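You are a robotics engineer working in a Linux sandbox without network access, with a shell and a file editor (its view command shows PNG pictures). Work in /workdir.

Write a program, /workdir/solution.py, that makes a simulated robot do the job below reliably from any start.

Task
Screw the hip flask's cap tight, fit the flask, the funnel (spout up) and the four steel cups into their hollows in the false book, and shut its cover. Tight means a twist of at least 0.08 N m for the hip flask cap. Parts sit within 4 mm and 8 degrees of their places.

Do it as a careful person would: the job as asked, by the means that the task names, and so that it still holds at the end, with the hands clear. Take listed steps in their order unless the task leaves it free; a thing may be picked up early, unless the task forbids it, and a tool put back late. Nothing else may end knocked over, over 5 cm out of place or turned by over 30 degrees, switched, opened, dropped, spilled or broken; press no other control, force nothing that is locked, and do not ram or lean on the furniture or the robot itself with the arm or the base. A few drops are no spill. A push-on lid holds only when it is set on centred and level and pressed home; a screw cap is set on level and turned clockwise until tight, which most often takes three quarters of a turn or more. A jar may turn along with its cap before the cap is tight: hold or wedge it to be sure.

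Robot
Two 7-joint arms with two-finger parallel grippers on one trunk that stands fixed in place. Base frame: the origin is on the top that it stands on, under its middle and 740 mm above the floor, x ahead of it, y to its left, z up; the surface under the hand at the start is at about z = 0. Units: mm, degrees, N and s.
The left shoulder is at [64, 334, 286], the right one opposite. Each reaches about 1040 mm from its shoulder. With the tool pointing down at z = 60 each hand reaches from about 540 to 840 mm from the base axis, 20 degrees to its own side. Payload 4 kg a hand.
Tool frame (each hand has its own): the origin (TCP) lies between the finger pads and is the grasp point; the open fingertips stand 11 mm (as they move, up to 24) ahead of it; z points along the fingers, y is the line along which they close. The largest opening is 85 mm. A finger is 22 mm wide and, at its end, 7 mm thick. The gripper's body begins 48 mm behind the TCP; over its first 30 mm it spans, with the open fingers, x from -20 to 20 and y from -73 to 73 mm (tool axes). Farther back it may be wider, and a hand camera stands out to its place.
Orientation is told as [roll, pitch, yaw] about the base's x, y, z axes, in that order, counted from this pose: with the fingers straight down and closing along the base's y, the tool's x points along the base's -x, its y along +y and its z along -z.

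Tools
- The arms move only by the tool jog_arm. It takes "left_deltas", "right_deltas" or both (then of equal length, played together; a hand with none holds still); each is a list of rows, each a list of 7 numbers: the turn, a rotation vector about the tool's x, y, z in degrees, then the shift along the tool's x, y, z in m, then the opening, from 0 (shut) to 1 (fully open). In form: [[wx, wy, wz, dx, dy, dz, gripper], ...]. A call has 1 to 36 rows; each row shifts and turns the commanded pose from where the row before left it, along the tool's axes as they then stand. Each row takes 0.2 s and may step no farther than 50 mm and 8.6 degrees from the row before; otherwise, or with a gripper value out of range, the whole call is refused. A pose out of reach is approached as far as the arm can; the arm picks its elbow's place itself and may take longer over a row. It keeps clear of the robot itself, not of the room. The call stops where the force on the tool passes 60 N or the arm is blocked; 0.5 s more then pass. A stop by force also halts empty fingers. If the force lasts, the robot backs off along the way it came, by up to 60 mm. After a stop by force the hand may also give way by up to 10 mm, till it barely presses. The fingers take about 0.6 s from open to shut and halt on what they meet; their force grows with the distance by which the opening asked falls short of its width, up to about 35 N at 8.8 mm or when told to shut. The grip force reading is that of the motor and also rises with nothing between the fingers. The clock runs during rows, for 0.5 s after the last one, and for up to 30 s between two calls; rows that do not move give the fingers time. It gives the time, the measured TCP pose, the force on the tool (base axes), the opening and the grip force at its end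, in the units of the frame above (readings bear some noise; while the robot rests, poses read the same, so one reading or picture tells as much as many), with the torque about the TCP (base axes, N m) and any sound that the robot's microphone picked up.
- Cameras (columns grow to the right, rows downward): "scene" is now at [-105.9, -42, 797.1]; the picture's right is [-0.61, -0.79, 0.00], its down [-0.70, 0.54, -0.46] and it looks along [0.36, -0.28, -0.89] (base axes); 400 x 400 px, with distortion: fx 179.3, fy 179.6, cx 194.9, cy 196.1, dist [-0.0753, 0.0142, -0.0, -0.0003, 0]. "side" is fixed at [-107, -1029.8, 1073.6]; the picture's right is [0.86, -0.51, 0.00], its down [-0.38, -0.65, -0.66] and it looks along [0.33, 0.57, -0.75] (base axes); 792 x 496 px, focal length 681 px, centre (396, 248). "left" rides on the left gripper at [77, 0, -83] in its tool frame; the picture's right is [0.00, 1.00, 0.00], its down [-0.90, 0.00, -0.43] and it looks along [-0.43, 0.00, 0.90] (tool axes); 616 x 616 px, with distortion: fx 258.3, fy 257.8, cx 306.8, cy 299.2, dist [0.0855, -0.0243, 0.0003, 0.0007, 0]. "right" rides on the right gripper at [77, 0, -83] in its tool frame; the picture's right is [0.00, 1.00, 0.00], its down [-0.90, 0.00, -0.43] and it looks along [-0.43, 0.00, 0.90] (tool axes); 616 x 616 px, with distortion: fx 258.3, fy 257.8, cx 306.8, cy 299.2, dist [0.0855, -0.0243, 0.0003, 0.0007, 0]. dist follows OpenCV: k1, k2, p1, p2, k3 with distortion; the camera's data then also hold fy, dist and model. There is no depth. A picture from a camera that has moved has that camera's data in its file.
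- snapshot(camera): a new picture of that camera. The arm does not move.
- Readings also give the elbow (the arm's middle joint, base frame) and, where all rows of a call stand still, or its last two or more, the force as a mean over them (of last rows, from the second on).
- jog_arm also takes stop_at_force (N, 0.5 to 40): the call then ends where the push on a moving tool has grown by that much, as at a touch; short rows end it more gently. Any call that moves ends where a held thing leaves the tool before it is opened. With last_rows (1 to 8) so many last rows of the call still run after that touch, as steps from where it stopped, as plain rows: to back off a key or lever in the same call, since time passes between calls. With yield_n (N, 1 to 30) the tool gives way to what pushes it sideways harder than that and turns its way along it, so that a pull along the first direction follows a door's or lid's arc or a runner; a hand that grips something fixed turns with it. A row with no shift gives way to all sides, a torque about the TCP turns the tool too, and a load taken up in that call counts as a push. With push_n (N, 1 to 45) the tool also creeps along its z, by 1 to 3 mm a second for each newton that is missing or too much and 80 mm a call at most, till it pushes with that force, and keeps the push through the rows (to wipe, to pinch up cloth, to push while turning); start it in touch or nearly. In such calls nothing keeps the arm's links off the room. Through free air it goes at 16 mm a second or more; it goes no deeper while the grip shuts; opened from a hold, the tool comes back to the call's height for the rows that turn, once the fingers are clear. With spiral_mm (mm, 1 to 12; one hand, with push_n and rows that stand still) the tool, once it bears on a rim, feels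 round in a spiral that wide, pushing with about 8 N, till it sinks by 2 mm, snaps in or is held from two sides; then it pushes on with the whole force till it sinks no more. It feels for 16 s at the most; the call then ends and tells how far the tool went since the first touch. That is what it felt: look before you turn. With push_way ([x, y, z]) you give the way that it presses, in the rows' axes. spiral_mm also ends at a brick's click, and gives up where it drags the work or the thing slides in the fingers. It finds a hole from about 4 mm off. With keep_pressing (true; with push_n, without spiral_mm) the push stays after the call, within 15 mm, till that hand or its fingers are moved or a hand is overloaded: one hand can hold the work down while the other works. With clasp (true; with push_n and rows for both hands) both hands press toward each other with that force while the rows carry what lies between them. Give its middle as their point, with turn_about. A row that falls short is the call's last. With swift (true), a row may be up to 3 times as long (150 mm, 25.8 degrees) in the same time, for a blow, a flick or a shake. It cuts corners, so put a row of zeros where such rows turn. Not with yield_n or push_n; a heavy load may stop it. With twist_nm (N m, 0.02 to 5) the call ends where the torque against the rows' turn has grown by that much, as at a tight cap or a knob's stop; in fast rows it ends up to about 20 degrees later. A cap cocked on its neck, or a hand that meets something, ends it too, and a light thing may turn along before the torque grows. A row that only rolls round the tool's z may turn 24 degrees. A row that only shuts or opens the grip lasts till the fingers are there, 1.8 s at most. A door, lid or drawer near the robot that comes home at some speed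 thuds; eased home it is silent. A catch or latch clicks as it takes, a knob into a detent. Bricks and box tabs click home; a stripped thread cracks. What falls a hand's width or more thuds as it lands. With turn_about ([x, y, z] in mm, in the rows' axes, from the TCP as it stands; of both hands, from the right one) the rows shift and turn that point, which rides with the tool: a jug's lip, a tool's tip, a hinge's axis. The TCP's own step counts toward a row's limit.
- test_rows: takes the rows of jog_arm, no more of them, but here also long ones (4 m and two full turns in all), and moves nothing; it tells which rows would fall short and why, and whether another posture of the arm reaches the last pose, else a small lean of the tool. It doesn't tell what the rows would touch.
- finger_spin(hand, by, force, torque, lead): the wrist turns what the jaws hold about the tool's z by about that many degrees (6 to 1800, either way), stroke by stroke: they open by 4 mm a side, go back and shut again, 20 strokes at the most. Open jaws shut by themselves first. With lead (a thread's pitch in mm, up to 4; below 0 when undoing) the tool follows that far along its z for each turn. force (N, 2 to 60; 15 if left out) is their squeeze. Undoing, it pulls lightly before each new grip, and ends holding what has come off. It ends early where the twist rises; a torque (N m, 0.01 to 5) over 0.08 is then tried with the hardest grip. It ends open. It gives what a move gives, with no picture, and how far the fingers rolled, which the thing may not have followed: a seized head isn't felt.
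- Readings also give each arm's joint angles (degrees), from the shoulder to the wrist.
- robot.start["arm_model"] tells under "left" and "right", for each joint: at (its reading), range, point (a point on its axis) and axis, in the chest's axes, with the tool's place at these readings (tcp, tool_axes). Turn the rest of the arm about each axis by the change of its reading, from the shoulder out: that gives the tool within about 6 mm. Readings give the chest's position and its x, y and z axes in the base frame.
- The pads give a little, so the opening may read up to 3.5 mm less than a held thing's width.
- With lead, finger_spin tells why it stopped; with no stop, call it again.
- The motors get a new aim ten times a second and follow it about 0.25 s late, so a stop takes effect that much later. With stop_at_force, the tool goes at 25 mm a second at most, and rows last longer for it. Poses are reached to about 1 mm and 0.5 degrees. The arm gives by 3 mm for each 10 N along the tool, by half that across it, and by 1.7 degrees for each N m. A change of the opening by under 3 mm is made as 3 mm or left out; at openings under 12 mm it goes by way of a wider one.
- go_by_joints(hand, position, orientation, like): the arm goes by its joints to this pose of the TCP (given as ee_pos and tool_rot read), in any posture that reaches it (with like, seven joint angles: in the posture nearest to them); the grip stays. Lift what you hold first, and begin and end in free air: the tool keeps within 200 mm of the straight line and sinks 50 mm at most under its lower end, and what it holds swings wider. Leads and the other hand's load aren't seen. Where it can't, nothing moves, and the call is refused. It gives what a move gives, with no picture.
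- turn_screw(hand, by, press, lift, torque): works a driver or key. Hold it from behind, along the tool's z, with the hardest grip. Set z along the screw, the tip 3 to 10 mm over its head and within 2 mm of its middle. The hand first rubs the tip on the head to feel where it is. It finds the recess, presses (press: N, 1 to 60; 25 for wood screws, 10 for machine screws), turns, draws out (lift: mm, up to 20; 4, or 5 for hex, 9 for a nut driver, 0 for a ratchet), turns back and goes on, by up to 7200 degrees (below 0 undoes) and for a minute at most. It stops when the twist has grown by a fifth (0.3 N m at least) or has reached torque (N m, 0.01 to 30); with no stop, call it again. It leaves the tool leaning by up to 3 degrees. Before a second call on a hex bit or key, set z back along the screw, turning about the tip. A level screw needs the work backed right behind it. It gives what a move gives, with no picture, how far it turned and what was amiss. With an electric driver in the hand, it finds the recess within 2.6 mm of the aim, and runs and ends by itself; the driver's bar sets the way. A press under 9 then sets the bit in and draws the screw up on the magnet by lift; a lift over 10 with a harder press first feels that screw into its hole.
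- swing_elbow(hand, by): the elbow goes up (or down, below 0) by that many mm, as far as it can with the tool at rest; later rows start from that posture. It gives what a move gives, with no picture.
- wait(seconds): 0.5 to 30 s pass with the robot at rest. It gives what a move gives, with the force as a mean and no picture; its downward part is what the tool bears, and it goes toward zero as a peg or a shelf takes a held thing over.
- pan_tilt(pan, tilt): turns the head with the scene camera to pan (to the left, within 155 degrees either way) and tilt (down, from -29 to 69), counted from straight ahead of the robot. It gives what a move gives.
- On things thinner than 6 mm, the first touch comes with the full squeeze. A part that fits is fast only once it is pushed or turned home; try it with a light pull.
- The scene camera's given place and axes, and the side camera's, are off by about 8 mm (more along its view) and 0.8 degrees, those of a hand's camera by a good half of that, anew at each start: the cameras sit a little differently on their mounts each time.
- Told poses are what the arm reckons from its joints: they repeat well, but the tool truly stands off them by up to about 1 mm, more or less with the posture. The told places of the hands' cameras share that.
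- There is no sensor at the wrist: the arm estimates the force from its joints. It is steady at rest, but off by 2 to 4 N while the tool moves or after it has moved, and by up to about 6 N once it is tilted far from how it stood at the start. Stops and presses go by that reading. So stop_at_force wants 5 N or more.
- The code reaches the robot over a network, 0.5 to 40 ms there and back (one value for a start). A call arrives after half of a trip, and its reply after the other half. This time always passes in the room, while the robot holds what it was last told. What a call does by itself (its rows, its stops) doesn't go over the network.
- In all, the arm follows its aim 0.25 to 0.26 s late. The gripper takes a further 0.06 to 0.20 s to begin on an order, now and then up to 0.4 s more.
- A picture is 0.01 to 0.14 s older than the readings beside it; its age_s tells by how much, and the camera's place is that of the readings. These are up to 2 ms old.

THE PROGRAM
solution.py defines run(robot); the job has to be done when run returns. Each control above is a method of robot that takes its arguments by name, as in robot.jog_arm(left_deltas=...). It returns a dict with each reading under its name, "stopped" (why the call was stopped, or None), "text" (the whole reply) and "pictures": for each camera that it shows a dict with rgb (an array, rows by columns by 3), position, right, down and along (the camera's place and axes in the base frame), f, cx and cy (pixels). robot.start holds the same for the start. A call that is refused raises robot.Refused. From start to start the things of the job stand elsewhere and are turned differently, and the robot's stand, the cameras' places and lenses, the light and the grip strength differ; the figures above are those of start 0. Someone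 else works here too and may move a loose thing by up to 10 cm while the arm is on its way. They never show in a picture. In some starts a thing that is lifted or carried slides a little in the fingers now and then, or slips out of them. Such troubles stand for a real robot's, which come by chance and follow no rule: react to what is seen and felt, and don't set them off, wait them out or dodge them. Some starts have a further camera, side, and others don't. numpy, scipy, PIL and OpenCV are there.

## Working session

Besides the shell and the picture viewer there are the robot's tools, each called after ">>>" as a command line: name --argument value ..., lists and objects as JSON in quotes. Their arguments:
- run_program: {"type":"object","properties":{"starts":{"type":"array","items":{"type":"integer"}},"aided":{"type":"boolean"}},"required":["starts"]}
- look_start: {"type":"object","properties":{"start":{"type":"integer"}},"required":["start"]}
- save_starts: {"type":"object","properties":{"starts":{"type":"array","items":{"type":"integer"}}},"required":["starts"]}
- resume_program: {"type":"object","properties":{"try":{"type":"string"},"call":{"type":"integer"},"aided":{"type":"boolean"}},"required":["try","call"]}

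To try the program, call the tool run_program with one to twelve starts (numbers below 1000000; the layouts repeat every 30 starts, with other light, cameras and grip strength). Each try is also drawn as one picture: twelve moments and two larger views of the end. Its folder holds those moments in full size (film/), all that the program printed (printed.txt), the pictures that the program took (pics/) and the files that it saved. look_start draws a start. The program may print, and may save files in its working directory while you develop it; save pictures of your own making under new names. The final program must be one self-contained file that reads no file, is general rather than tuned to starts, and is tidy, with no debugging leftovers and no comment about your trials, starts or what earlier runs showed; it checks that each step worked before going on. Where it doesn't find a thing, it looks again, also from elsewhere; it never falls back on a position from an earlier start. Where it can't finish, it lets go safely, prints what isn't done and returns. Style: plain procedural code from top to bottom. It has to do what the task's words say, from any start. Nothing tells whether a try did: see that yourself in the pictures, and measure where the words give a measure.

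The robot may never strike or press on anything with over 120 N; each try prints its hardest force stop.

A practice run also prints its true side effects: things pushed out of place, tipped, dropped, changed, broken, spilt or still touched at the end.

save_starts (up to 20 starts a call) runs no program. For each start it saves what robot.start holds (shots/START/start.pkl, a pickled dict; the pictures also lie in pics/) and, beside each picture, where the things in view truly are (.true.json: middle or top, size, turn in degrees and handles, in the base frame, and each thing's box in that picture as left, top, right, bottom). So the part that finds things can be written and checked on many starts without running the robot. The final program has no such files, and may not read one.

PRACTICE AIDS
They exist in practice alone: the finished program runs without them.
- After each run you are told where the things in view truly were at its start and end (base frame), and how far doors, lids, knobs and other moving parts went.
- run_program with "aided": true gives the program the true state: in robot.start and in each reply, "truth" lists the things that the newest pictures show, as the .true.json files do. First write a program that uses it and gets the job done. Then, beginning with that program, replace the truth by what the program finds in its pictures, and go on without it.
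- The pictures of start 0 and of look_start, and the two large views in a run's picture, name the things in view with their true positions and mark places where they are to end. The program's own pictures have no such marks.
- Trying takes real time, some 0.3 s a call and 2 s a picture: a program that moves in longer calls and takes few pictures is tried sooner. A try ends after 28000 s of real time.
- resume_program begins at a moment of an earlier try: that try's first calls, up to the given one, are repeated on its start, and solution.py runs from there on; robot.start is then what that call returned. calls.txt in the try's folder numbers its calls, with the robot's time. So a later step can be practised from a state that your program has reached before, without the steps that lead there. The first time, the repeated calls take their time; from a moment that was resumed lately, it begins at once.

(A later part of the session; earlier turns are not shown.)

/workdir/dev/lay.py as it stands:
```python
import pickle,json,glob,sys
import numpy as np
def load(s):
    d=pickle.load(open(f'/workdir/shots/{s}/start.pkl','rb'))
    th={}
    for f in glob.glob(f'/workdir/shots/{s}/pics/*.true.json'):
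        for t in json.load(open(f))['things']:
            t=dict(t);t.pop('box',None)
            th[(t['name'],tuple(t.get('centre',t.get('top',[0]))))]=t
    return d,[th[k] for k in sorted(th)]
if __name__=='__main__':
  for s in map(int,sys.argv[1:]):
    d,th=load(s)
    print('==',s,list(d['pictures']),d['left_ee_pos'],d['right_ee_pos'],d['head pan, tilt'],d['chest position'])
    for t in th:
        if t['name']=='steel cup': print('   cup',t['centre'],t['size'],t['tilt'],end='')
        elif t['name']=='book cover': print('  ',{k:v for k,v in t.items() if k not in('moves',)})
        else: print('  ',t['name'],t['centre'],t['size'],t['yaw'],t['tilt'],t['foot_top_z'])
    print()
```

```bash
cd /workdir; cat > dev/lay2.py <<'E'
from lay import *
for s in map(int,sys.argv[1:]):
    d,th=load(s)
    o=f"{s} L{np.round(d['left_ee_pos']).astype(int).tolist()} R{np.round(d['right_ee_pos']).astype(int).tolist()} "
    for t in th:
        c=tuple(int(x) for x in t['centre'][:2])
        n=t['name']
        if n=='book cover': 
            if t['now']!=150:o+=f" COVER{t['now']}"
        elif n=='steel cup': o+=f" c{c}"+(f"T{t['tilt']}" if t['tilt'] else '')
        else: o+=f" {n.split()[-1]}{c}"+(f"y{t['yaw']:.0f}" if n in('false book','hip flask') or t['tilt'] else '')+(f"TILT{t['tilt']}" if t['tilt'] else '')
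        if 'size' in t and t['size'] not in ([180,244,47],[58,20,106],[19,19,15],[38,38,38],[37,37,37]): o+=str(t['size'])
    print(o.replace(', ',','))
E
python3 dev/lay2.py $(seq 0 29); python3 -c "
import pickle
for s in [0,1,14,22]:
    d=pickle.load(open(f'shots/{s}/start.pkl','rb'));print(d['arm_model']['left']['point'][:2],d['arm_model']['right']['point'][:2], {k:(v['rgb'].shape,v['f']) for k,v in d['pictures'].items()})
"
python3 -c "
import cv2,numpy as np
for k in range(3):
    ims=[cv2.resize(cv2.imread(f'shots/{s}/pics/000_side.png'),(660,413),interpolation=cv2.INTER_AREA) for s in range(k*12,k*12+12)]
    for i,im in enumerate(ims): cv2.putText(im,str(k*12+i),(5,25),0,1,(0,0,255),2)
    cv2.imwrite(f'v/side{k}.png',np.vstack([np.hstack(ims[i*3:i*3+3]) for i in range(4)]))
"
```

```text
0 L[451,-89,299] R[400,-540,339]  book(253,-363)y132 flask(402,-581)y138 cap(452,-644) funnel(264,-544) c(32,-166) c(218,-184) c(380,-655) c(510,-587)
1 L[536,-83,302] R[439,-496,311]  book(263,-226)y-43 flask(300,-461)y120 cap(196,-526) funnel(458,-560) c(-20,-225) c(343,-545) c(448,-724)
2 L[376,-8,247] R[418,-467,308]  book(252,-166)y-48 flask(275,-371)y-154 cap(369,-435) funnel(222,-527) c(-10,-210) c(357,-511) c(374,-331)
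3 L[374,-37,253] R[461,-498,289]  book(351,-331)y-132 flask(683,-646)y156 cap(438,-543) funnel(532,-551) c(173,-454) c(177,-203) c(253,-513) c(357,-668)
4 L[543,0,282] R[434,-564,338]  book(478,-371)y-4 flask(641,-434)y136TILT90 cap(562,-678) funnel(566,-788) c(131,-440) c(147,-301) c(538,-557) c(587,-494)
5 L[543,-12,285] R[449,-488,279]  book(333,-263)y-152 flask(274,-496)y73 cap(245,-565) funnel(324,-612) c(0,-128) c(199,-49) c(447,-592) c(574,-619)
6 L[376,-17,346] R[356,-550,356]  book(412,-383)y-10 flask(543,-520)y23 cap(338,-610) funnel(576,-741) c(158,-207) c(181,-446) c(474,-651) c(624,-485)
7 L[376,-13,256] R[411,-624,295]  book(523,-479)y-18 flask(644,-656)y69TILT90 cap(551,-755)y84TILT90 funnel(442,-734) c(118,-255) c(141,-508) c(435,-619) c(726,-597)
8 L[543,-10,312] R[455,-498,324]  book(250,-573)y-107 flask(44,-589)y-128 cap(209,-855) funnel(309,-793) c(9,-171) c(24,-899) c(26,-412) c(117,-757)
9 L[451,-88,261] R[396,-613,302]  book(387,-287)y-77 flask(272,-589)y12 cap(373,-664) funnel(363,-573) c(31,-206) c(158,-81) c(285,-454) c(483,-529)
10 L[542,-29,329] R[334,-504,258]  book(292,-217)y110 flask(398,-596)y-56 cap(355,-632) funnel(159,-384) c(-84,-234) c(222,-38) c(224,-448) c(358,-516)
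11 L[542,-24,298] R[422,-545,353]  book(328,-314)y64 flask(417,-562)y-84 cap(462,-407) funnel(609,-590) c(125,-189) c(353,-662) c(587,-485)
12 L[543,-1,329] R[424,-539,344]  book(327,-376)y-85 flask(583,-518)y80 cap(586,-657) funnel(517,-646) c(-16,-237) c(80,-133) c(409,-630) c(604,-717)
13 L[539,-72,282] R[433,-541,331]  book(402,-346)y-136 flask(525,-493)y-19 cap(460,-726) funnel(320,-638) c(8,-211) c(225,-412) c(260,-515) c(375,-532)
14 L[455,614,294] R[499,-335,244]  book(262,65)y-42 flask(398,174)y18 cap(587,324) funnel(520,264) c(84,-57) c(376,274) c(450,288)
15 L[377,-6,264] R[503,-559,250]  book(303,-87)y146 flask(38,-245)y164 cap(-15,-199) funnel(162,-564) c(-19,-95) c(11,-492) c(105,-105) c(119,-466)
16 L[541,-53,294] R[413,-529,274]  book(366,-401)y32 flask(584,-520)y32 cap(500,-643) c(5,-246) c(244,-130) c(500,-564)
17 L[543,-35,325] R[475,-519,327]  book(375,-274)y-129 flask(334,-447)y161 cap(433,-566) funnel(224,-342) c(144,-146) c(207,-472) c(361,-597) c(411,-677)
18 L[541,-48,294] R[171,-662,329]  book(343,-354)y-52 flask(533,-412)y-84 cap(182,-496) funnel(331,-594) c(-37,-229) c(101,-143) c(413,-657) c(490,-598)
19 L[376,-17,249] R[446,-480,282]  book(381,-234)y173 flask(152,-365)y83 cap(346,-658) funnel(226,-414) c(-12,-267) c(163,-98) c(298,-449) c(479,-560)
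20 L[376,-7,262] R[419,-625,277]  book(360,-342)y-136 flask(427,-517)y-119 cap(412,-713) funnel(219,-532) c(151,-451) c(151,-299) c(423,-645) c(491,-621)
21 L[544,-10,291] R[481,-520,335]  book(273,-211)y-75 flask(518,-330)y42 cap(513,-502) funnel(379,-483) c(273,-476) c(290,-607) c(486,-615)
22 L[374,-42,279] R[212,-780,305]  book(427,-380)y-150 flask(225,-531)y125 cap(311,-474) funnel(470,-685) c(-27,-157) c(158,-342) c(315,-582) c(548,-565)
23 L[372,-53,341] R[408,-622,290]  book(371,-274)y49 flask(526,-571)y-37 cap(548,-528) funnel(318,-606) c(165,-266) c(197,-128) c(482,-465) c(558,-681)
24 L[543,-22,335] R[441,-536,355]  book(332,-419)y-60 flask(433,-642)y-147 cap(585,-598) funnel(473,-467) c(136,-274) c(255,-201) c(462,-737) c(575,-689)
25 L[539,-72,287] R[462,-543,304]  book(296,-274)y142 flask(579,-653)y-92 cap(547,-550) funnel(449,-497) c(55,-225) c(122,-149) c(310,-645) c(443,-724)
26 L[369,-74,335] R[426,-620,274]  book(386,-358)y160 flask(500,-661)y66 cap(114,-443) funnel(288,-543) c(51,-225) c(149,-308) c(400,-728) c(496,-760)
27 L[541,-49,300] R[170,-663,329]  book(373,-325)y-61 flask(572,-615)y-54 cap(303,-573) funnel(160,-471) c(21,-175) c(115,-196) c(401,-724) c(477,-716)
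28 L[377,1,261] R[376,-507,321]  book(336,-378)y-178 flask(91,-445)y118 cap(481,-580) funnel(297,-608) c(-25,-282) c(68,-159) c(446,-672) c(541,-511)
29 L[372,-55,254] R[169,-663,325]  book(315,-356)y136 flask(430,-743)y-129 funnel(310,-614) c(86,-418) c(195,-264) c(408,-689) c(534,-738)
[[60.0, 330.0, -128.3], [64.0, 333.6, 0.0]] [[60.0, -330.0, -128.3], [59.0, -335.3, 0.0]] {'scene': ((400, 400, 3), 179.3), 'right': ((616, 616, 3), 258.3), 'left': ((616, 616, 3), 258.3), 'side': ((496, 792, 3), 681.4)}
[[60.0, 330.0, -128.3], [63.6, 334.0, 0.0]] [[60.0, -330.0, -128.3], [60.8, -335.3, 0.0]] {'scene': ((400, 400, 3), 207.9), 'right': ((616, 616, 3), 258.3), 'left': ((616, 616, 3), 258.3), 'side': ((496, 792, 3), 681.4)}
[[60.0, 330.0, -128.3], [58.0, 335.0, 0.0]] [[60.0, -330.0, -128.3], [63.3, -334.2, 0.0]] {'scene': ((400, 400, 3), 192.9), 'right': ((616, 616, 3), 258.3), 'left': ((616, 616, 3), 258.3), 'side': ((496, 792, 3), 557.9)}
[[60.0, 330.0, -128.3], [64.2, 333.3, 0.0]] [[60.0, -330.0, -128.3], [55.9, -333.4, 0.0]] {'scene': ((400, 400, 3), 176.4), 'right': ((616, 616, 3), 258.3), 'left': ((616, 616, 3), 258.3), 'side': ((496, 792, 3), 581.3)}
```

View /workdir/v/side0.png

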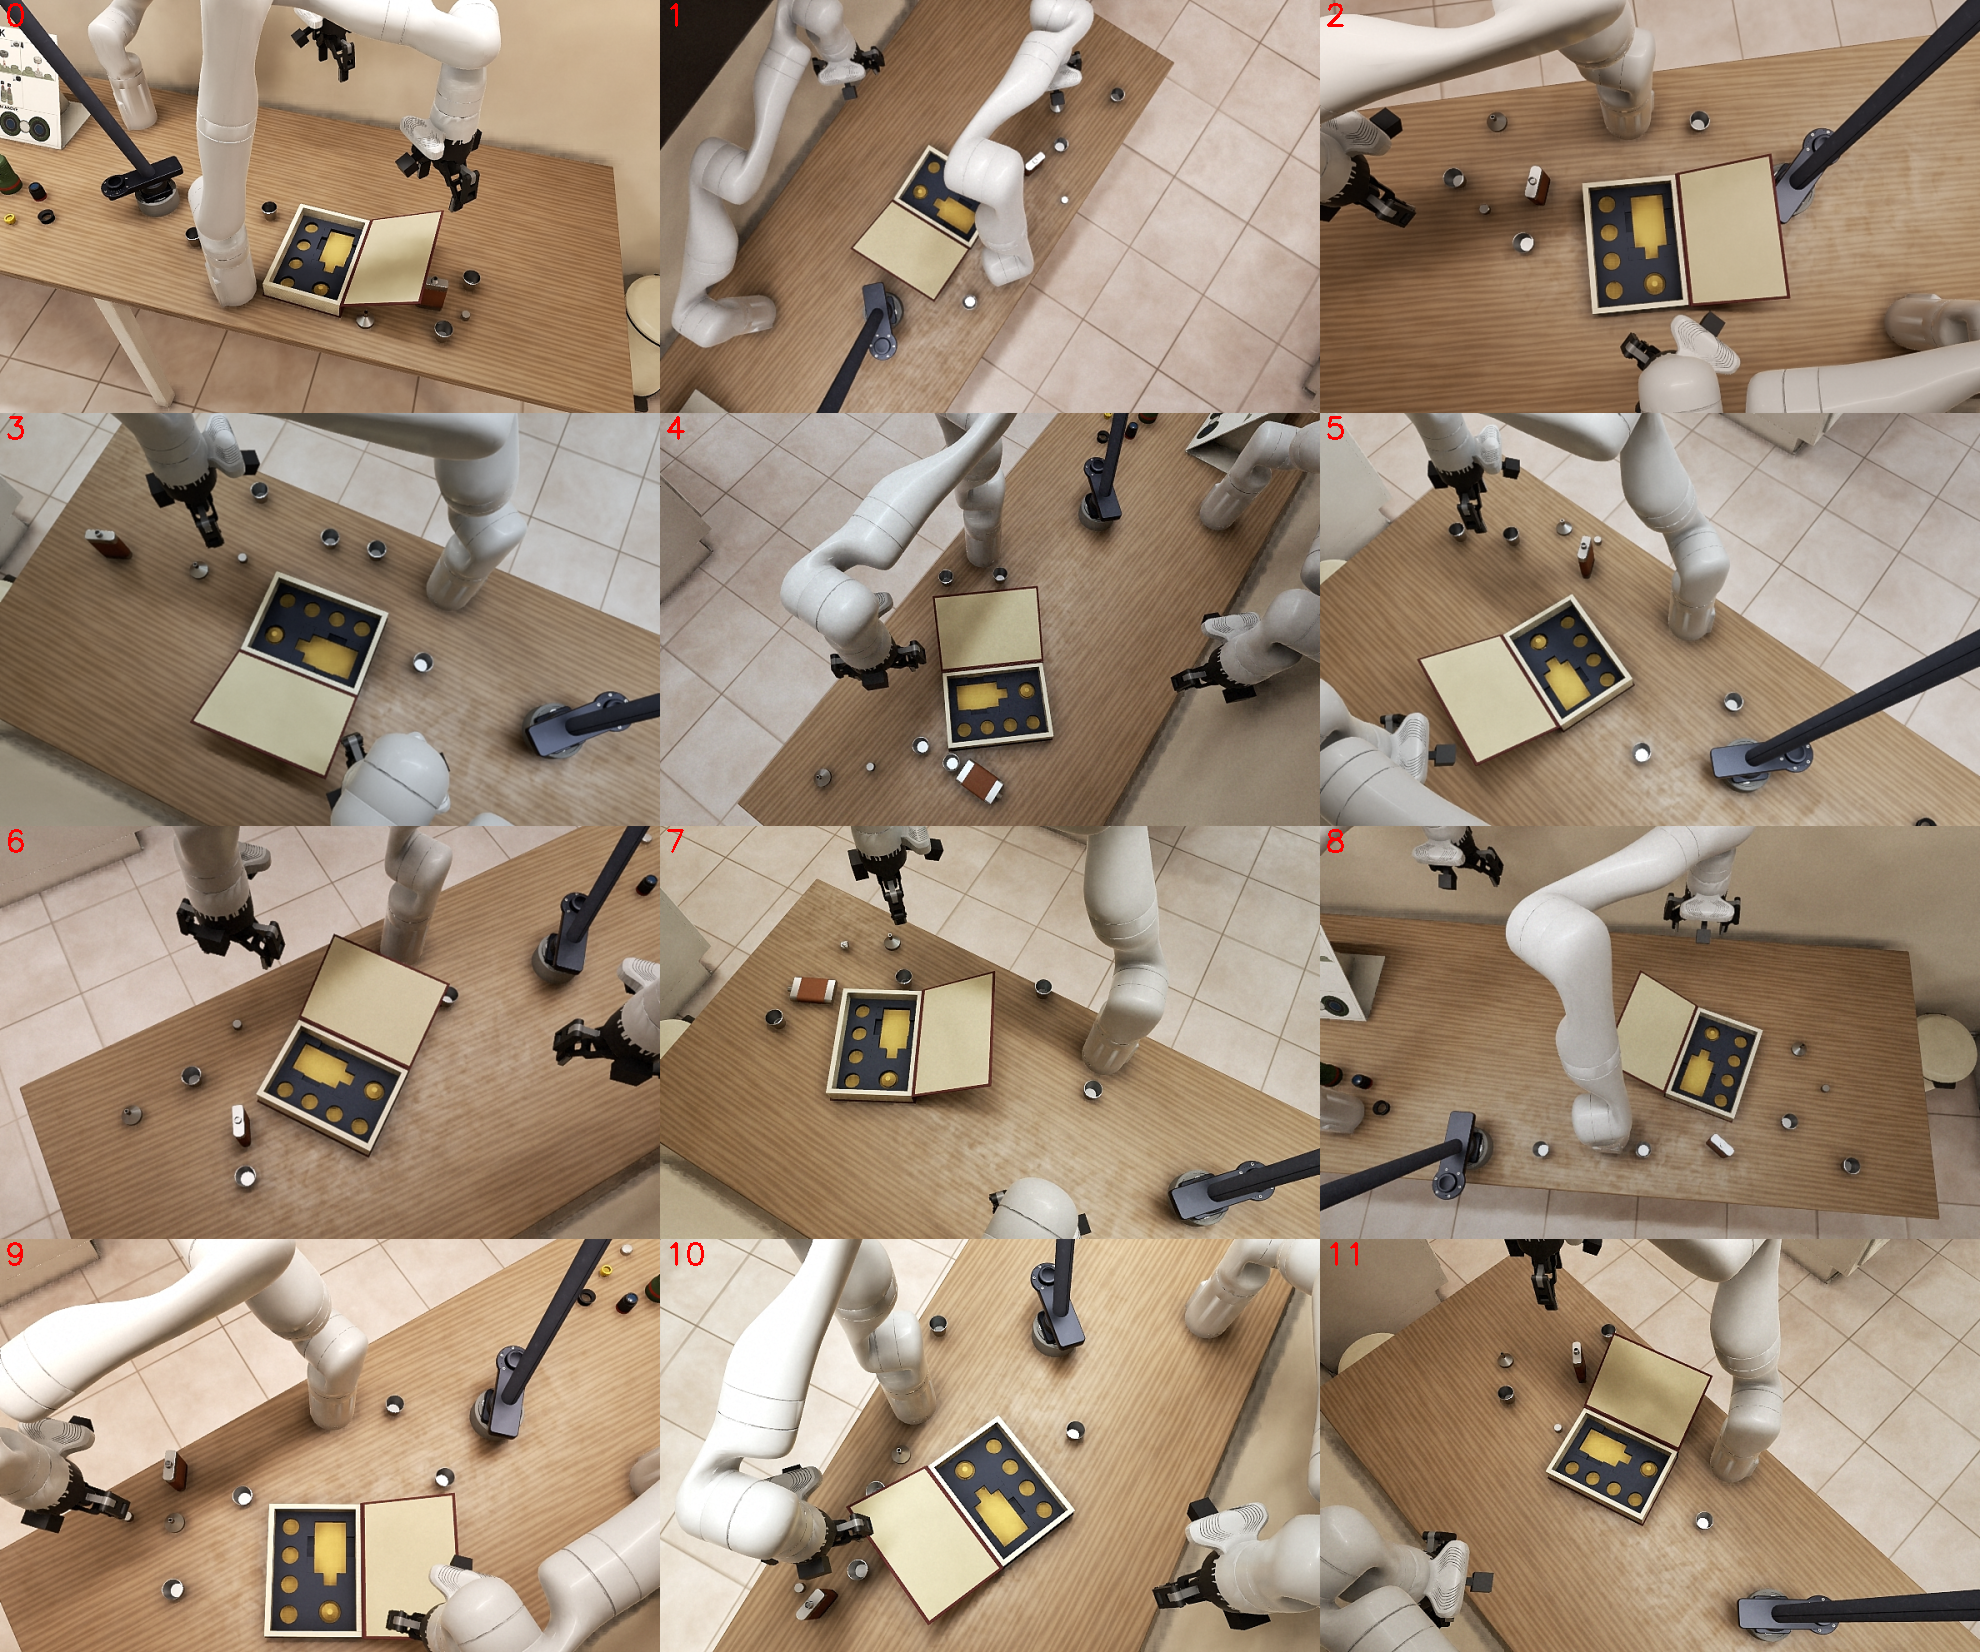

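View /workdir/v/side1.png

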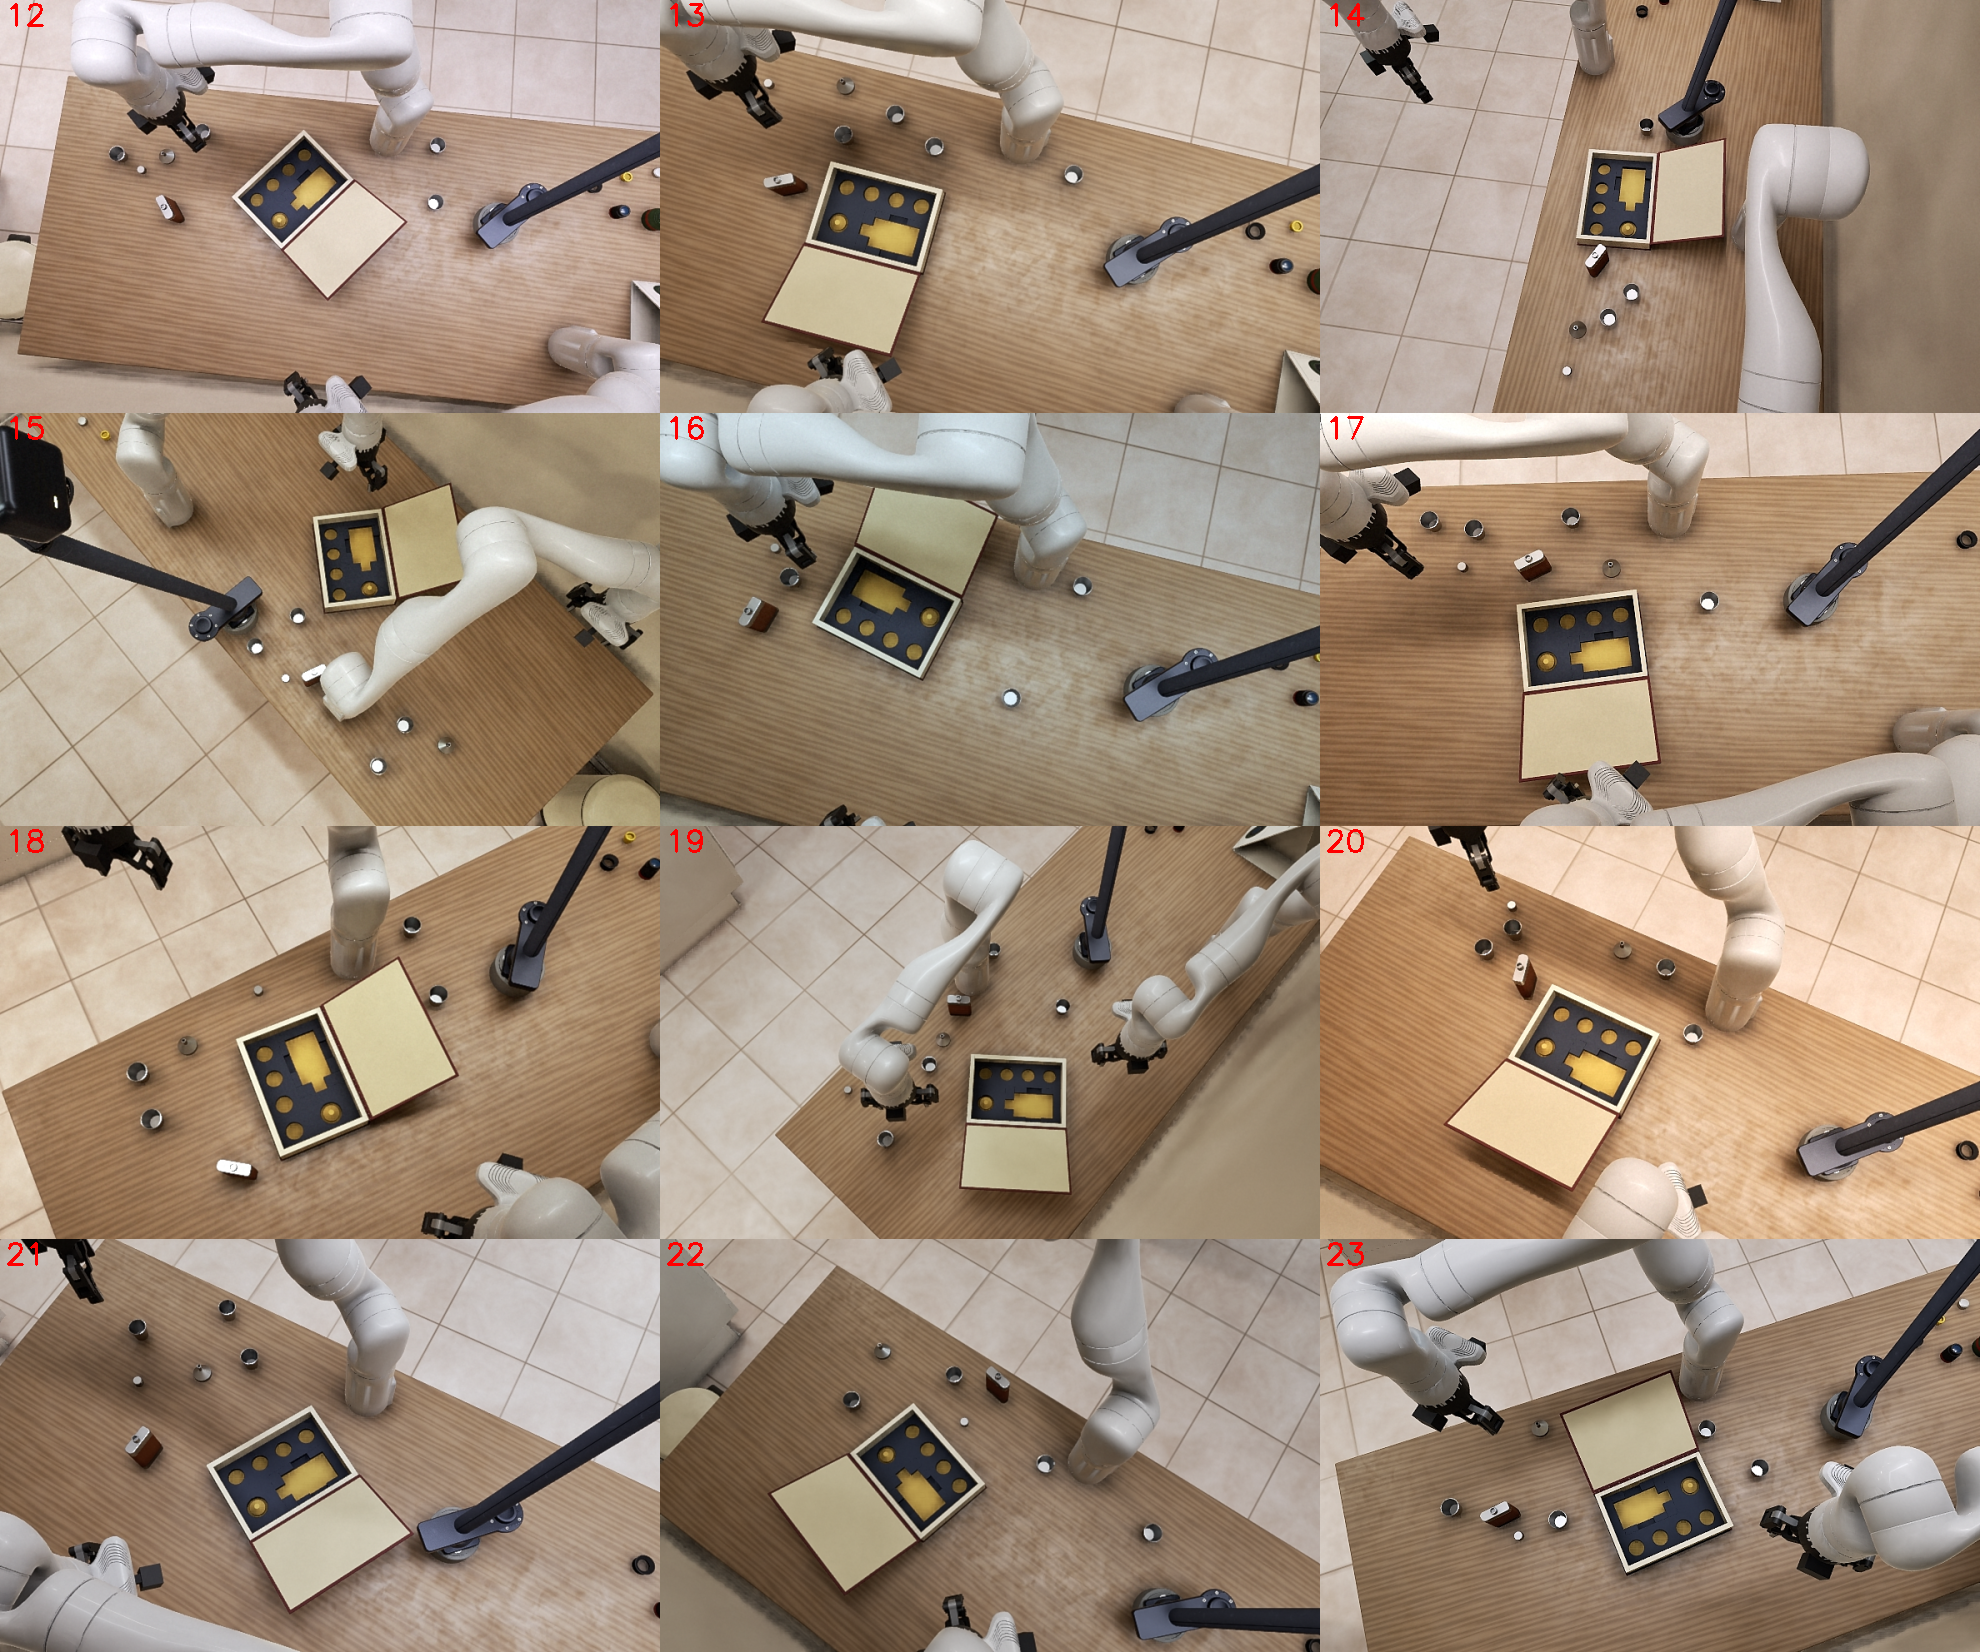

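View /workdir/v/side2.png

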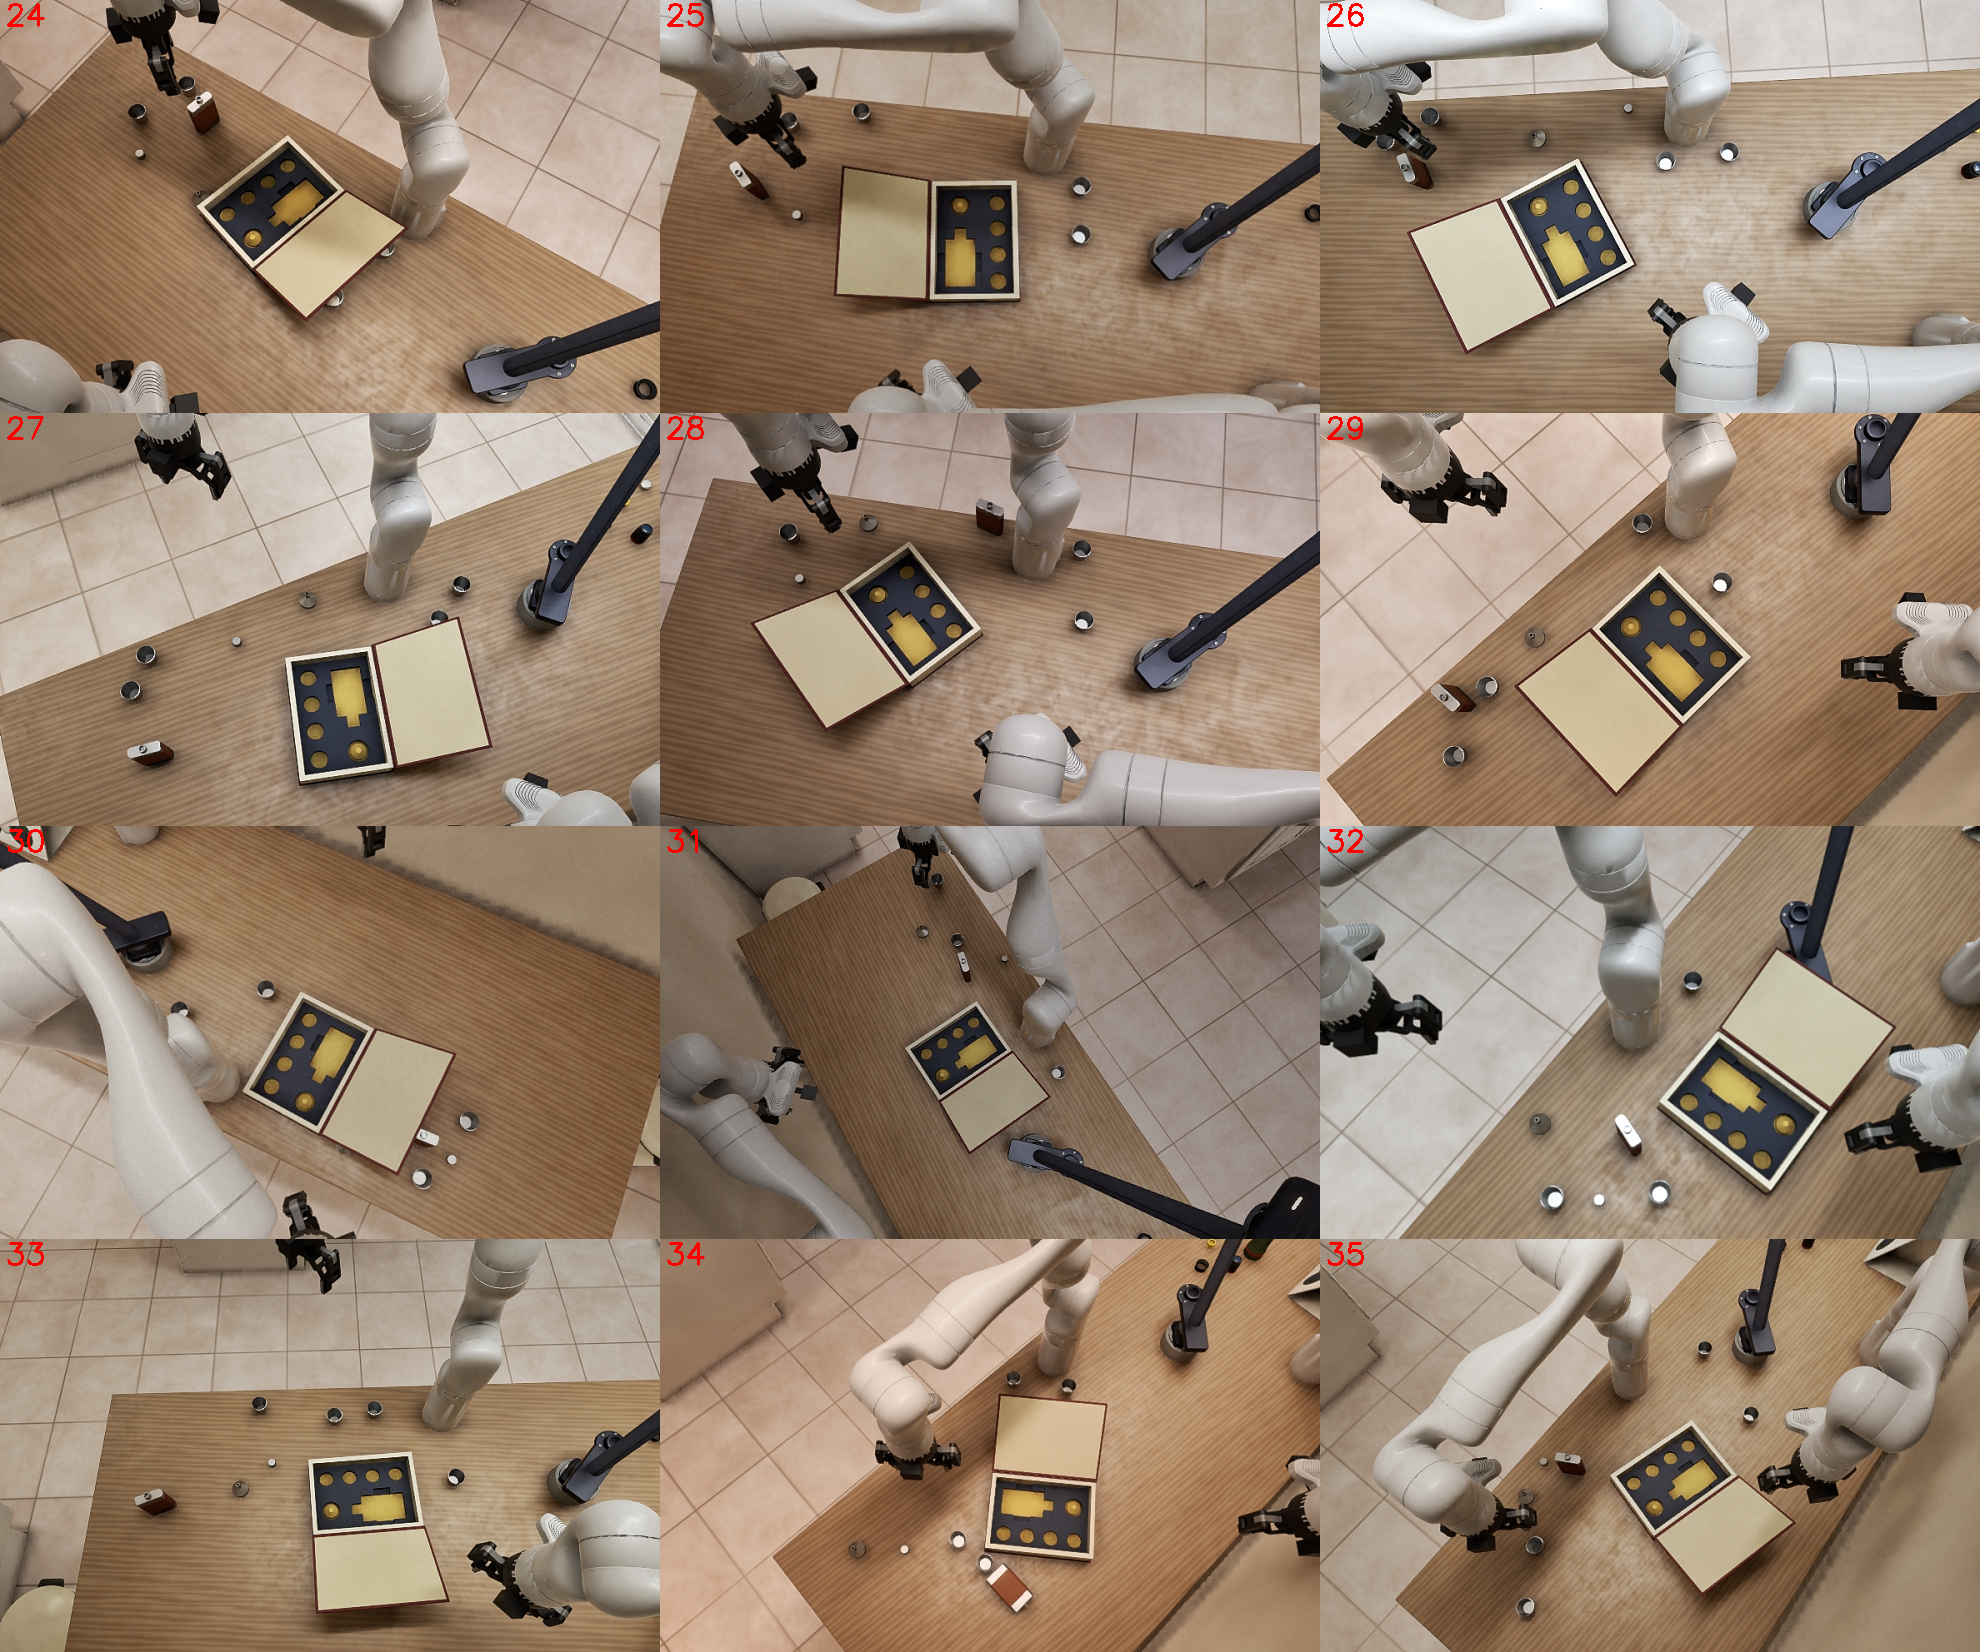

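```bash
cd /workdir; cat > solution.py <<'E'
import numpy as np, time, pickle, os, sys
from scipy.spatial.transform import Rotation as Rot
D=np.diag([-1.,1,-1])
def pose(r,h):
    return np.array(r[h+'_ee_pos'],float), Rot.from_euler('xyz',r[h+'_tool_rot'],degrees=True).as_matrix()@D
def go(robot,r,h,p,R,g=1.0,**k):
    p0,R0=pose(r,h)
    w=Rot.from_matrix(R0.T@R).as_rotvec()
    n=int(max(1,np.ceil(np.linalg.norm(p-p0)/40),np.ceil(np.degrees(np.linalg.norm(w))/8)))
    rows=[]
    for i in range(n):
        Ri=R0@Rot.from_rotvec(w*i/n).as_matrix()
        rows.append([*np.degrees(w/n),*(Ri.T@(p-p0)/n/1000),g])
    rows=[[float(x) for x in row] for row in rows]
    t=time.time()
    r=robot.jog_arm(**{h+'_deltas':rows},**k)
    print('jog',n,time.time()-t,r['stopped'],list(r['pictures']),pose(r,h)[0]-p)
    return r
def Rz(a,t=0): return Rot.from_euler('z',a,degrees=True).as_matrix()@D@Rot.from_euler('y',t,degrees=True).as_matrix()
def run(robot):
    r=robot.start
    print(os.getcwd(),os.cpu_count(),sys.version)
    print(r['truth'])
    print([a for a in dir(robot) if not a.startswith('_')])
    h='right'
    r=go(robot,r,h,np.array([400,-331,170.]),Rz(0))
    print(r['text']); print(list(r))
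    t=time.time(); s=robot.snapshot(camera=h); print(time.time()-t,s['text'],list(s))
    r=go(robot,r,h,np.array([380,-300,110.]),Rz(48))
    s=robot.snapshot(camera=h)
    for x,y,z in [(438,-543,60),(532,-551,70),(357,-668,75),(683,-646,150)]:
        p,R=pose(r,h)
        r=go(robot,r,h,np.array([p[0],p[1],160.]),R)
        r=go(robot,r,h,np.array([x,y,160.]),Rz(0))
        r=go(robot,r,h,np.array([x,y,z*1.]),Rz(0))
        s=robot.snapshot(camera=h)
    t=robot.test_rows(right_deltas=[[0,0,0,0.2,0,0,1],[0,0,90,0,0,0,1],[0,0,90,0,0,0,1],[0,0,90,0,0,0,1],[0,0,0,0,0.9,0,1]])
    print({k:v for k,v in t.items() if k!='pictures'})
    t=robot.pan_tilt(pan=-40,tilt=60)
    print(t['text'],list(t['pictures']))
    t=robot.go_by_joints(hand='right',position=[400,-500,300],orientation=[0,0,170])
    print(t['text'],list(t['pictures']))
    s=robot.snapshot(camera='side')
E
```

```text
(no output)
```

>>> run_program --starts '[3]' --aided true

```text
start 3: the program ran to its end; ended at 33 s after 24 calls; force stops 0; side effects: none; picture: runs/003_start3/film.png
truly, at the start (base frame, mm): false book middle [351.0, -331.0, 24.0], turned -132.0 degrees; hip flask middle [683.0, -646.0, 53.0], turned 156.0 degrees; small steel funnel middle [532.0, -551.0, 19.0], turned 14.0 degrees; steel cup middle [253.0, -513.0, 18.0], turned -19.0 degrees; steel cup middle [357.0, -668.0, 18.0], turned 86.0 degrees; steel cup middle [177.0, -203.0, 18.0], turned -23.0 degrees; steel cup middle [173.0, -454.0, 18.0], turned -130.0 degrees; hip flask cap middle [438.0, -543.0, 8.0], turned -114.0 degrees; book cover middle [464.0, -206.0, 94.0], turned to 150.0 degrees (shut 0.0, open 150.0)
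truly, at the end (base frame, mm): false book middle [351.0, -331.0, 24.0], turned -132.0 degrees; hip flask middle [683.0, -646.0, 53.0], turned 156.0 degrees; small steel funnel middle [532.0, -551.0, 19.0], turned 14.0 degrees; steel cup middle [253.0, -513.0, 18.0], turned -19.0 degrees; steel cup middle [357.0, -668.0, 18.0], turned 86.0 degrees; steel cup middle [177.0, -203.0, 18.0], turned -23.0 degrees; steel cup middle [173.0, -454.0, 18.0], turned -130.0 degrees; hip flask cap middle [399.0, -629.0, 8.0], turned -142.0 degrees; book cover middle [464.0, -206.0, 94.0], turned to 150.0 degrees (shut 0.0, open 150.0)
truly, parts that move: book cover turns from 0 (shut) to 150 (open) degrees: 150 at the start, 150 to 150 on the way, 150 at the end
 'foot_top_z': [0.0, 106.0]}, {'name': 'small steel funnel', 'centre': [532.0, -551.0, 19.0], 'size': [38.0, 38.0, 38.0], 'yaw': 14.0, 'tilt': 0, 'foot_top_z': [0.0, 38.0]}, {'name': 'steel cup', 'centre': [253.0, -513.0, 18.0], 'size': [37.0, 37.0, 37.0], 'yaw': -19.0, 'tilt': 0, 'foot_top_z': [0.0, 37.0]}, {'name': 'steel cup', 'centre': [357.0, -668.0, 18.0], 'size': [37.0, 37.0, 37.0], 'yaw': 86.0, 'tilt': 0, 'foot_top_z': [0.0, 37.0]}, {'name': 'steel cup', 'centre': [177.0, -203.0, 18.0], 'size': [37.0, 37.0, 37.0], 'yaw': -23.0, 'tilt': 0, 'foot_top_z': [0.0, 37.0]}, {'name': 'steel cup', 'centre': [173.0, -454.0, 18.0], 'size': [37.0, 37.0, 37.0], 'yaw': -130.0, 'tilt': 0, 'foot_top_z': [0.0, 37.0]}, {'name': 'hip flask cap', 'centre': [399.0, -629.0, 8.0], 'size': [19.0, 19.0, 15.0], 'yaw': -142.0, 'tilt': 0, 'foot_top_z': [0.0, 15.0]}, {'name': 'book cover', 'centre': [464.0, -206.0, 94.0], 'handles': [[515.0, -150.0, 138.0]], 'moves': 'turns', 'axis': [-0.74, 0.67, 0.0], 'pivot': [412.0, -264.0, 49.0], 'now':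 150.0, 'shut_open': [0.0, 150.0]}]}
time: 24.1
left_ee_pos: [374.1, -36.8, 253.0]
left_tool_rot: [0.0, 0.0, 0.1]
left_wrist_force: [-0.2, -0.1, -0.2]
left_wrist_torque: [0.07, -0.04, -0.01]
left_width: 85.1
left_finger_force: 0.0
left_joint angles: [41.8, 26.8, -11.7, 82.3, 5.6, 71.4, 125.9]
left_elbow: [203.8, 207.9, 662.0]
right_ee_pos: [683.3, -646.5, 150.2]
right_tool_rot: [-0.1, 0.1, 0.2]
right_wrist_force: [0.3, 0.5, 0.8]
right_wrist_torque: [-0.01, 0.14, -0.01]
right_width: 85.1
right_finger_force: 0.0
right_joint angles: [-20.5, 67.0, 36.1, 24.2, -32.8, 92.9, -145.3]
right_elbow: [422.0, -472.1, 447.0]
chest position: [0.1, 0.1, 285.6]
chest axes: [[1.0, 0.0, 0.0], [0.0, 1.0, 0.0], [0.0, 0.0, 1.0]]
head pan, tilt: [-40.1, 60.0] []
time: 32.7
left_ee_pos: [374.1, -36.8, 253.0]
left_tool_rot: [0.0, 0.0, 0.1]
left_wrist_force: [-0.3, -0.1, -0.2]
left_wrist_torque: [0.07, -0.04, -0.03]
left_width: 85.1
left_finger_force: 0.1
left_joint angles: [41.8, 26.8, -11.7, 82.3, 5.6, 71.4, 125.9]
left_elbow: [203.8, 207.9, 662.0]
right_ee_pos: [400.4, -500.3, 301.1]
right_tool_rot: [-0.1, -0.1, 170.1]
right_wrist_force: [-0.1, 1.0, 0.9]
right_wrist_torque: [-0.04, -0.04, -0.16]
right_width: 85.1
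right_finger_force: 0.0
right_joint angles: [-46.1, 12.4, -23.9, 94.8, 5.1, 74.0, 11.4]
right_elbow: [117.0, -397.0, 697.0]
chest position: [0.1, 0.1, 285.6]
chest axes: [[1.0, 0.0, 0.0], [0.0, 1.0, 0.0], [0.0, 0.0, 1.0]]
head pan, tilt: [-40.1, 60.0] []
```

```bash
cd /workdir/runs/003_start3; ls . pics film; cat calls.txt | cut -c1-200; grep -v -E '^(left_|right_|chest|head)' printed.txt | cut -c1-900
```

```text
.:
calls.txt
film
film.png
pics
printed.txt
solution.py

film:
00_0s.png
01_7s.png
02_7s.png
03_13s.png
04_13s.png
05_19s.png
06_19s.png
07_24s.png
08_24s.png
09_33s.png
10_33s.png
11_33s.png

pics:
000_left.json
000_left.png
000_right.json
000_right.png
000_scene.json
000_scene.png
000_side.json
000_side.png
002_right.json
002_right.png
004_right.json
004_right.png
009_right.json
009_right.png
014_right.json
014_right.png
018_right.json
018_right.png
023_right.json
023_right.png
029_side.json
029_side.png
1 1.8 s jog_arm
2 1.8 s snapshot
3 3.5 s jog_arm
4 3.5 s snapshot
5 4.4 s jog_arm
6 7.1 s jog_arm
7 8.9 s jog_arm
8 8.9 s snapshot
9 10.2 s jog_arm
10 12.0 s jog_arm
11 13.2 s jog_arm
12 13.2 s snapshot
13 14.3 s jog_arm
14 16.0 s jog_arm
15 17.1 s jog_arm
16 17.1 s snapshot
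17 18.9 s jog_arm
18 22.1 s jog_arm
19 23.0 s jog_arm
20 23.0 s snapshot
21 23.0 s test_rows
22 24.1 s pan_tilt
23 32.7 s go_by_joints
24 32.7 s snapshot
/workdir/runs/003_start3 2 3.13.15 (main, Aug  5 2026, 12:25:43) [GCC 15.3.0]
[{'name': 'false book', 'centre': [351.0, -331.0, 24.0], 'size': [180.0, 244.0, 47.0], 'yaw': -132.0, 'tilt': 0, 'foot_top_z': [0.0, 47.0]}, {'name': 'hip flask', 'centre': [683.0, -646.0, 53.0], 'size': [58.0, 20.0, 106.0], 'yaw': 156.0, 'tilt': 0, 'foot_top_z': [0.0, 106.0]}, {'name': 'small steel funnel', 'centre': [532.0, -551.0, 19.0], 'size': [38.0, 38.0, 38.0], 'yaw': 14.0, 'tilt': 0, 'foot_top_z': [0.0, 38.0]}, {'name': 'steel cup', 'centre': [253.0, -513.0, 18.0], 'size': [37.0, 37.0, 37.0], 'yaw': -19.0, 'tilt': 0, 'foot_top_z': [0.0, 37.0]}, {'name': 'steel cup', 'centre': [357.0, -668.0, 18.0], 'size': [37.0, 37.0, 37.0], 'yaw': 86.0, 'tilt': 0, 'foot_top_z': [0.0, 37.0]}, {'name': 'steel cup', 'centre': [177.0, -203.0, 18.0], 'size': [37.0, 37.0, 37.0], 'yaw': -23.0, 'tilt': 0, 'foot_top_z': [0.0, 37.0]}, {'name': 'steel cup', 'centre': [173.0, -454.0, 18.0], 'size': [37.0, 
['Refused', 'start']
jog 6 1.6555850505828857 None [] [-0.6  0.1 -0.4]
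time: 1.8
right joints allow a turn about the tool's z of: [60.0, -360.0]
['stopped', 'text', 'time', 'left_ee_pos', 'left_tool_rot', 'left_wrist_force', 'left_wrist_torque', 'left_width', 'left_finger_force', 'left_joint angles', 'left_elbow', 'right_ee_pos', 'right_tool_rot', 'right_wrist_force', 'right_wrist_torque', 'right_width', 'right_finger_force', 'right_joint angles', 'right_elbow', "right joints allow a turn about the tool's z of", 'chest position', 'chest axes', 'head pan, tilt', 'truth', 'pictures']
0.6950945854187012 taken ['stopped', 'text', 'taken', 'truth', 'pictures']
jog 6 1.589658498764038 None [] [0.6 0.6 0.3]
jog 2 0.8222637176513672 None [] [ 0.  -1.2  1.2]
jog 7 2.326735258102417 None [] [0.4 2.2 0.1]
jog 3 1.9160206317901611 None [] [-0.3 -1.1 -0.2]
jog 3 1.197251796722412 None [] [-0.2 -0.1 -0.4]
jog 3 1.6297760009765625 None [] [-0.5 -0.5 -0.3]
jog 3 0.9780635833740234 None [] [ 0.2 -0.3  0.2]
jog 3 0.9570045471191406 None [] [-0.2  1.2  0.3]
jog 6 1.440028429031372 None [] [-0.7  0.   0.5]
jog 3 0.9726755619049072 None [] [-0.1 -1.  -0.3]
jog 3 1.5792665481567383 None [] [ 0.8  1.  -0.4]
jog 9 2.9152379035949707 None [] [-1.   1.7  0.7]
jog 1 0.7792651653289795 None [] [ 0.3 -0.6  0.2]
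{'stopped': None, 'text': 'right hand would fall short: row 2, 3, 4 (row 2: joint 6, 7 at its end (1 is at the shoulder); short by 0.0 mm and 6.0 degrees; another posture of the arm reaches the last pose)', 'right hand would fall short': 'row 2, 3, 4 (row 2: joint 6, 7 at its end (1 is at the shoulder); short by 0.0 mm and 6.0 degrees; another posture of the arm reaches the last pose)', 'truth': [{'name': 'false book', 'centre': [351.0, -331.0, 24.0], 'size': [180.0, 244.0, 47.0], 'yaw': -132.0, 'tilt': 0, 'foot_top_z': [0.0, 47.0]}, {'name': 'hip flask', 'centre': [683.0, -646.0, 53.0], 'size': [58.0, 20.0, 106.0], 'yaw': 156.0, 'tilt': 0, 'foot_top_z': [0.0, 106.0]}, {'name': 'small steel funnel', 'centre': [532.0, -551.0, 19.0], 'size': [38.0, 38.0, 38.0], 'yaw': 14.0, 'tilt': 0, 'foot_top_z': [0.0, 38.0]}, {'name': 'steel cup', 'centre': [253.0, -513.0, 18.0], 'size': [37.0, 37.0, 37
time: 24.1
time: 32.7
```

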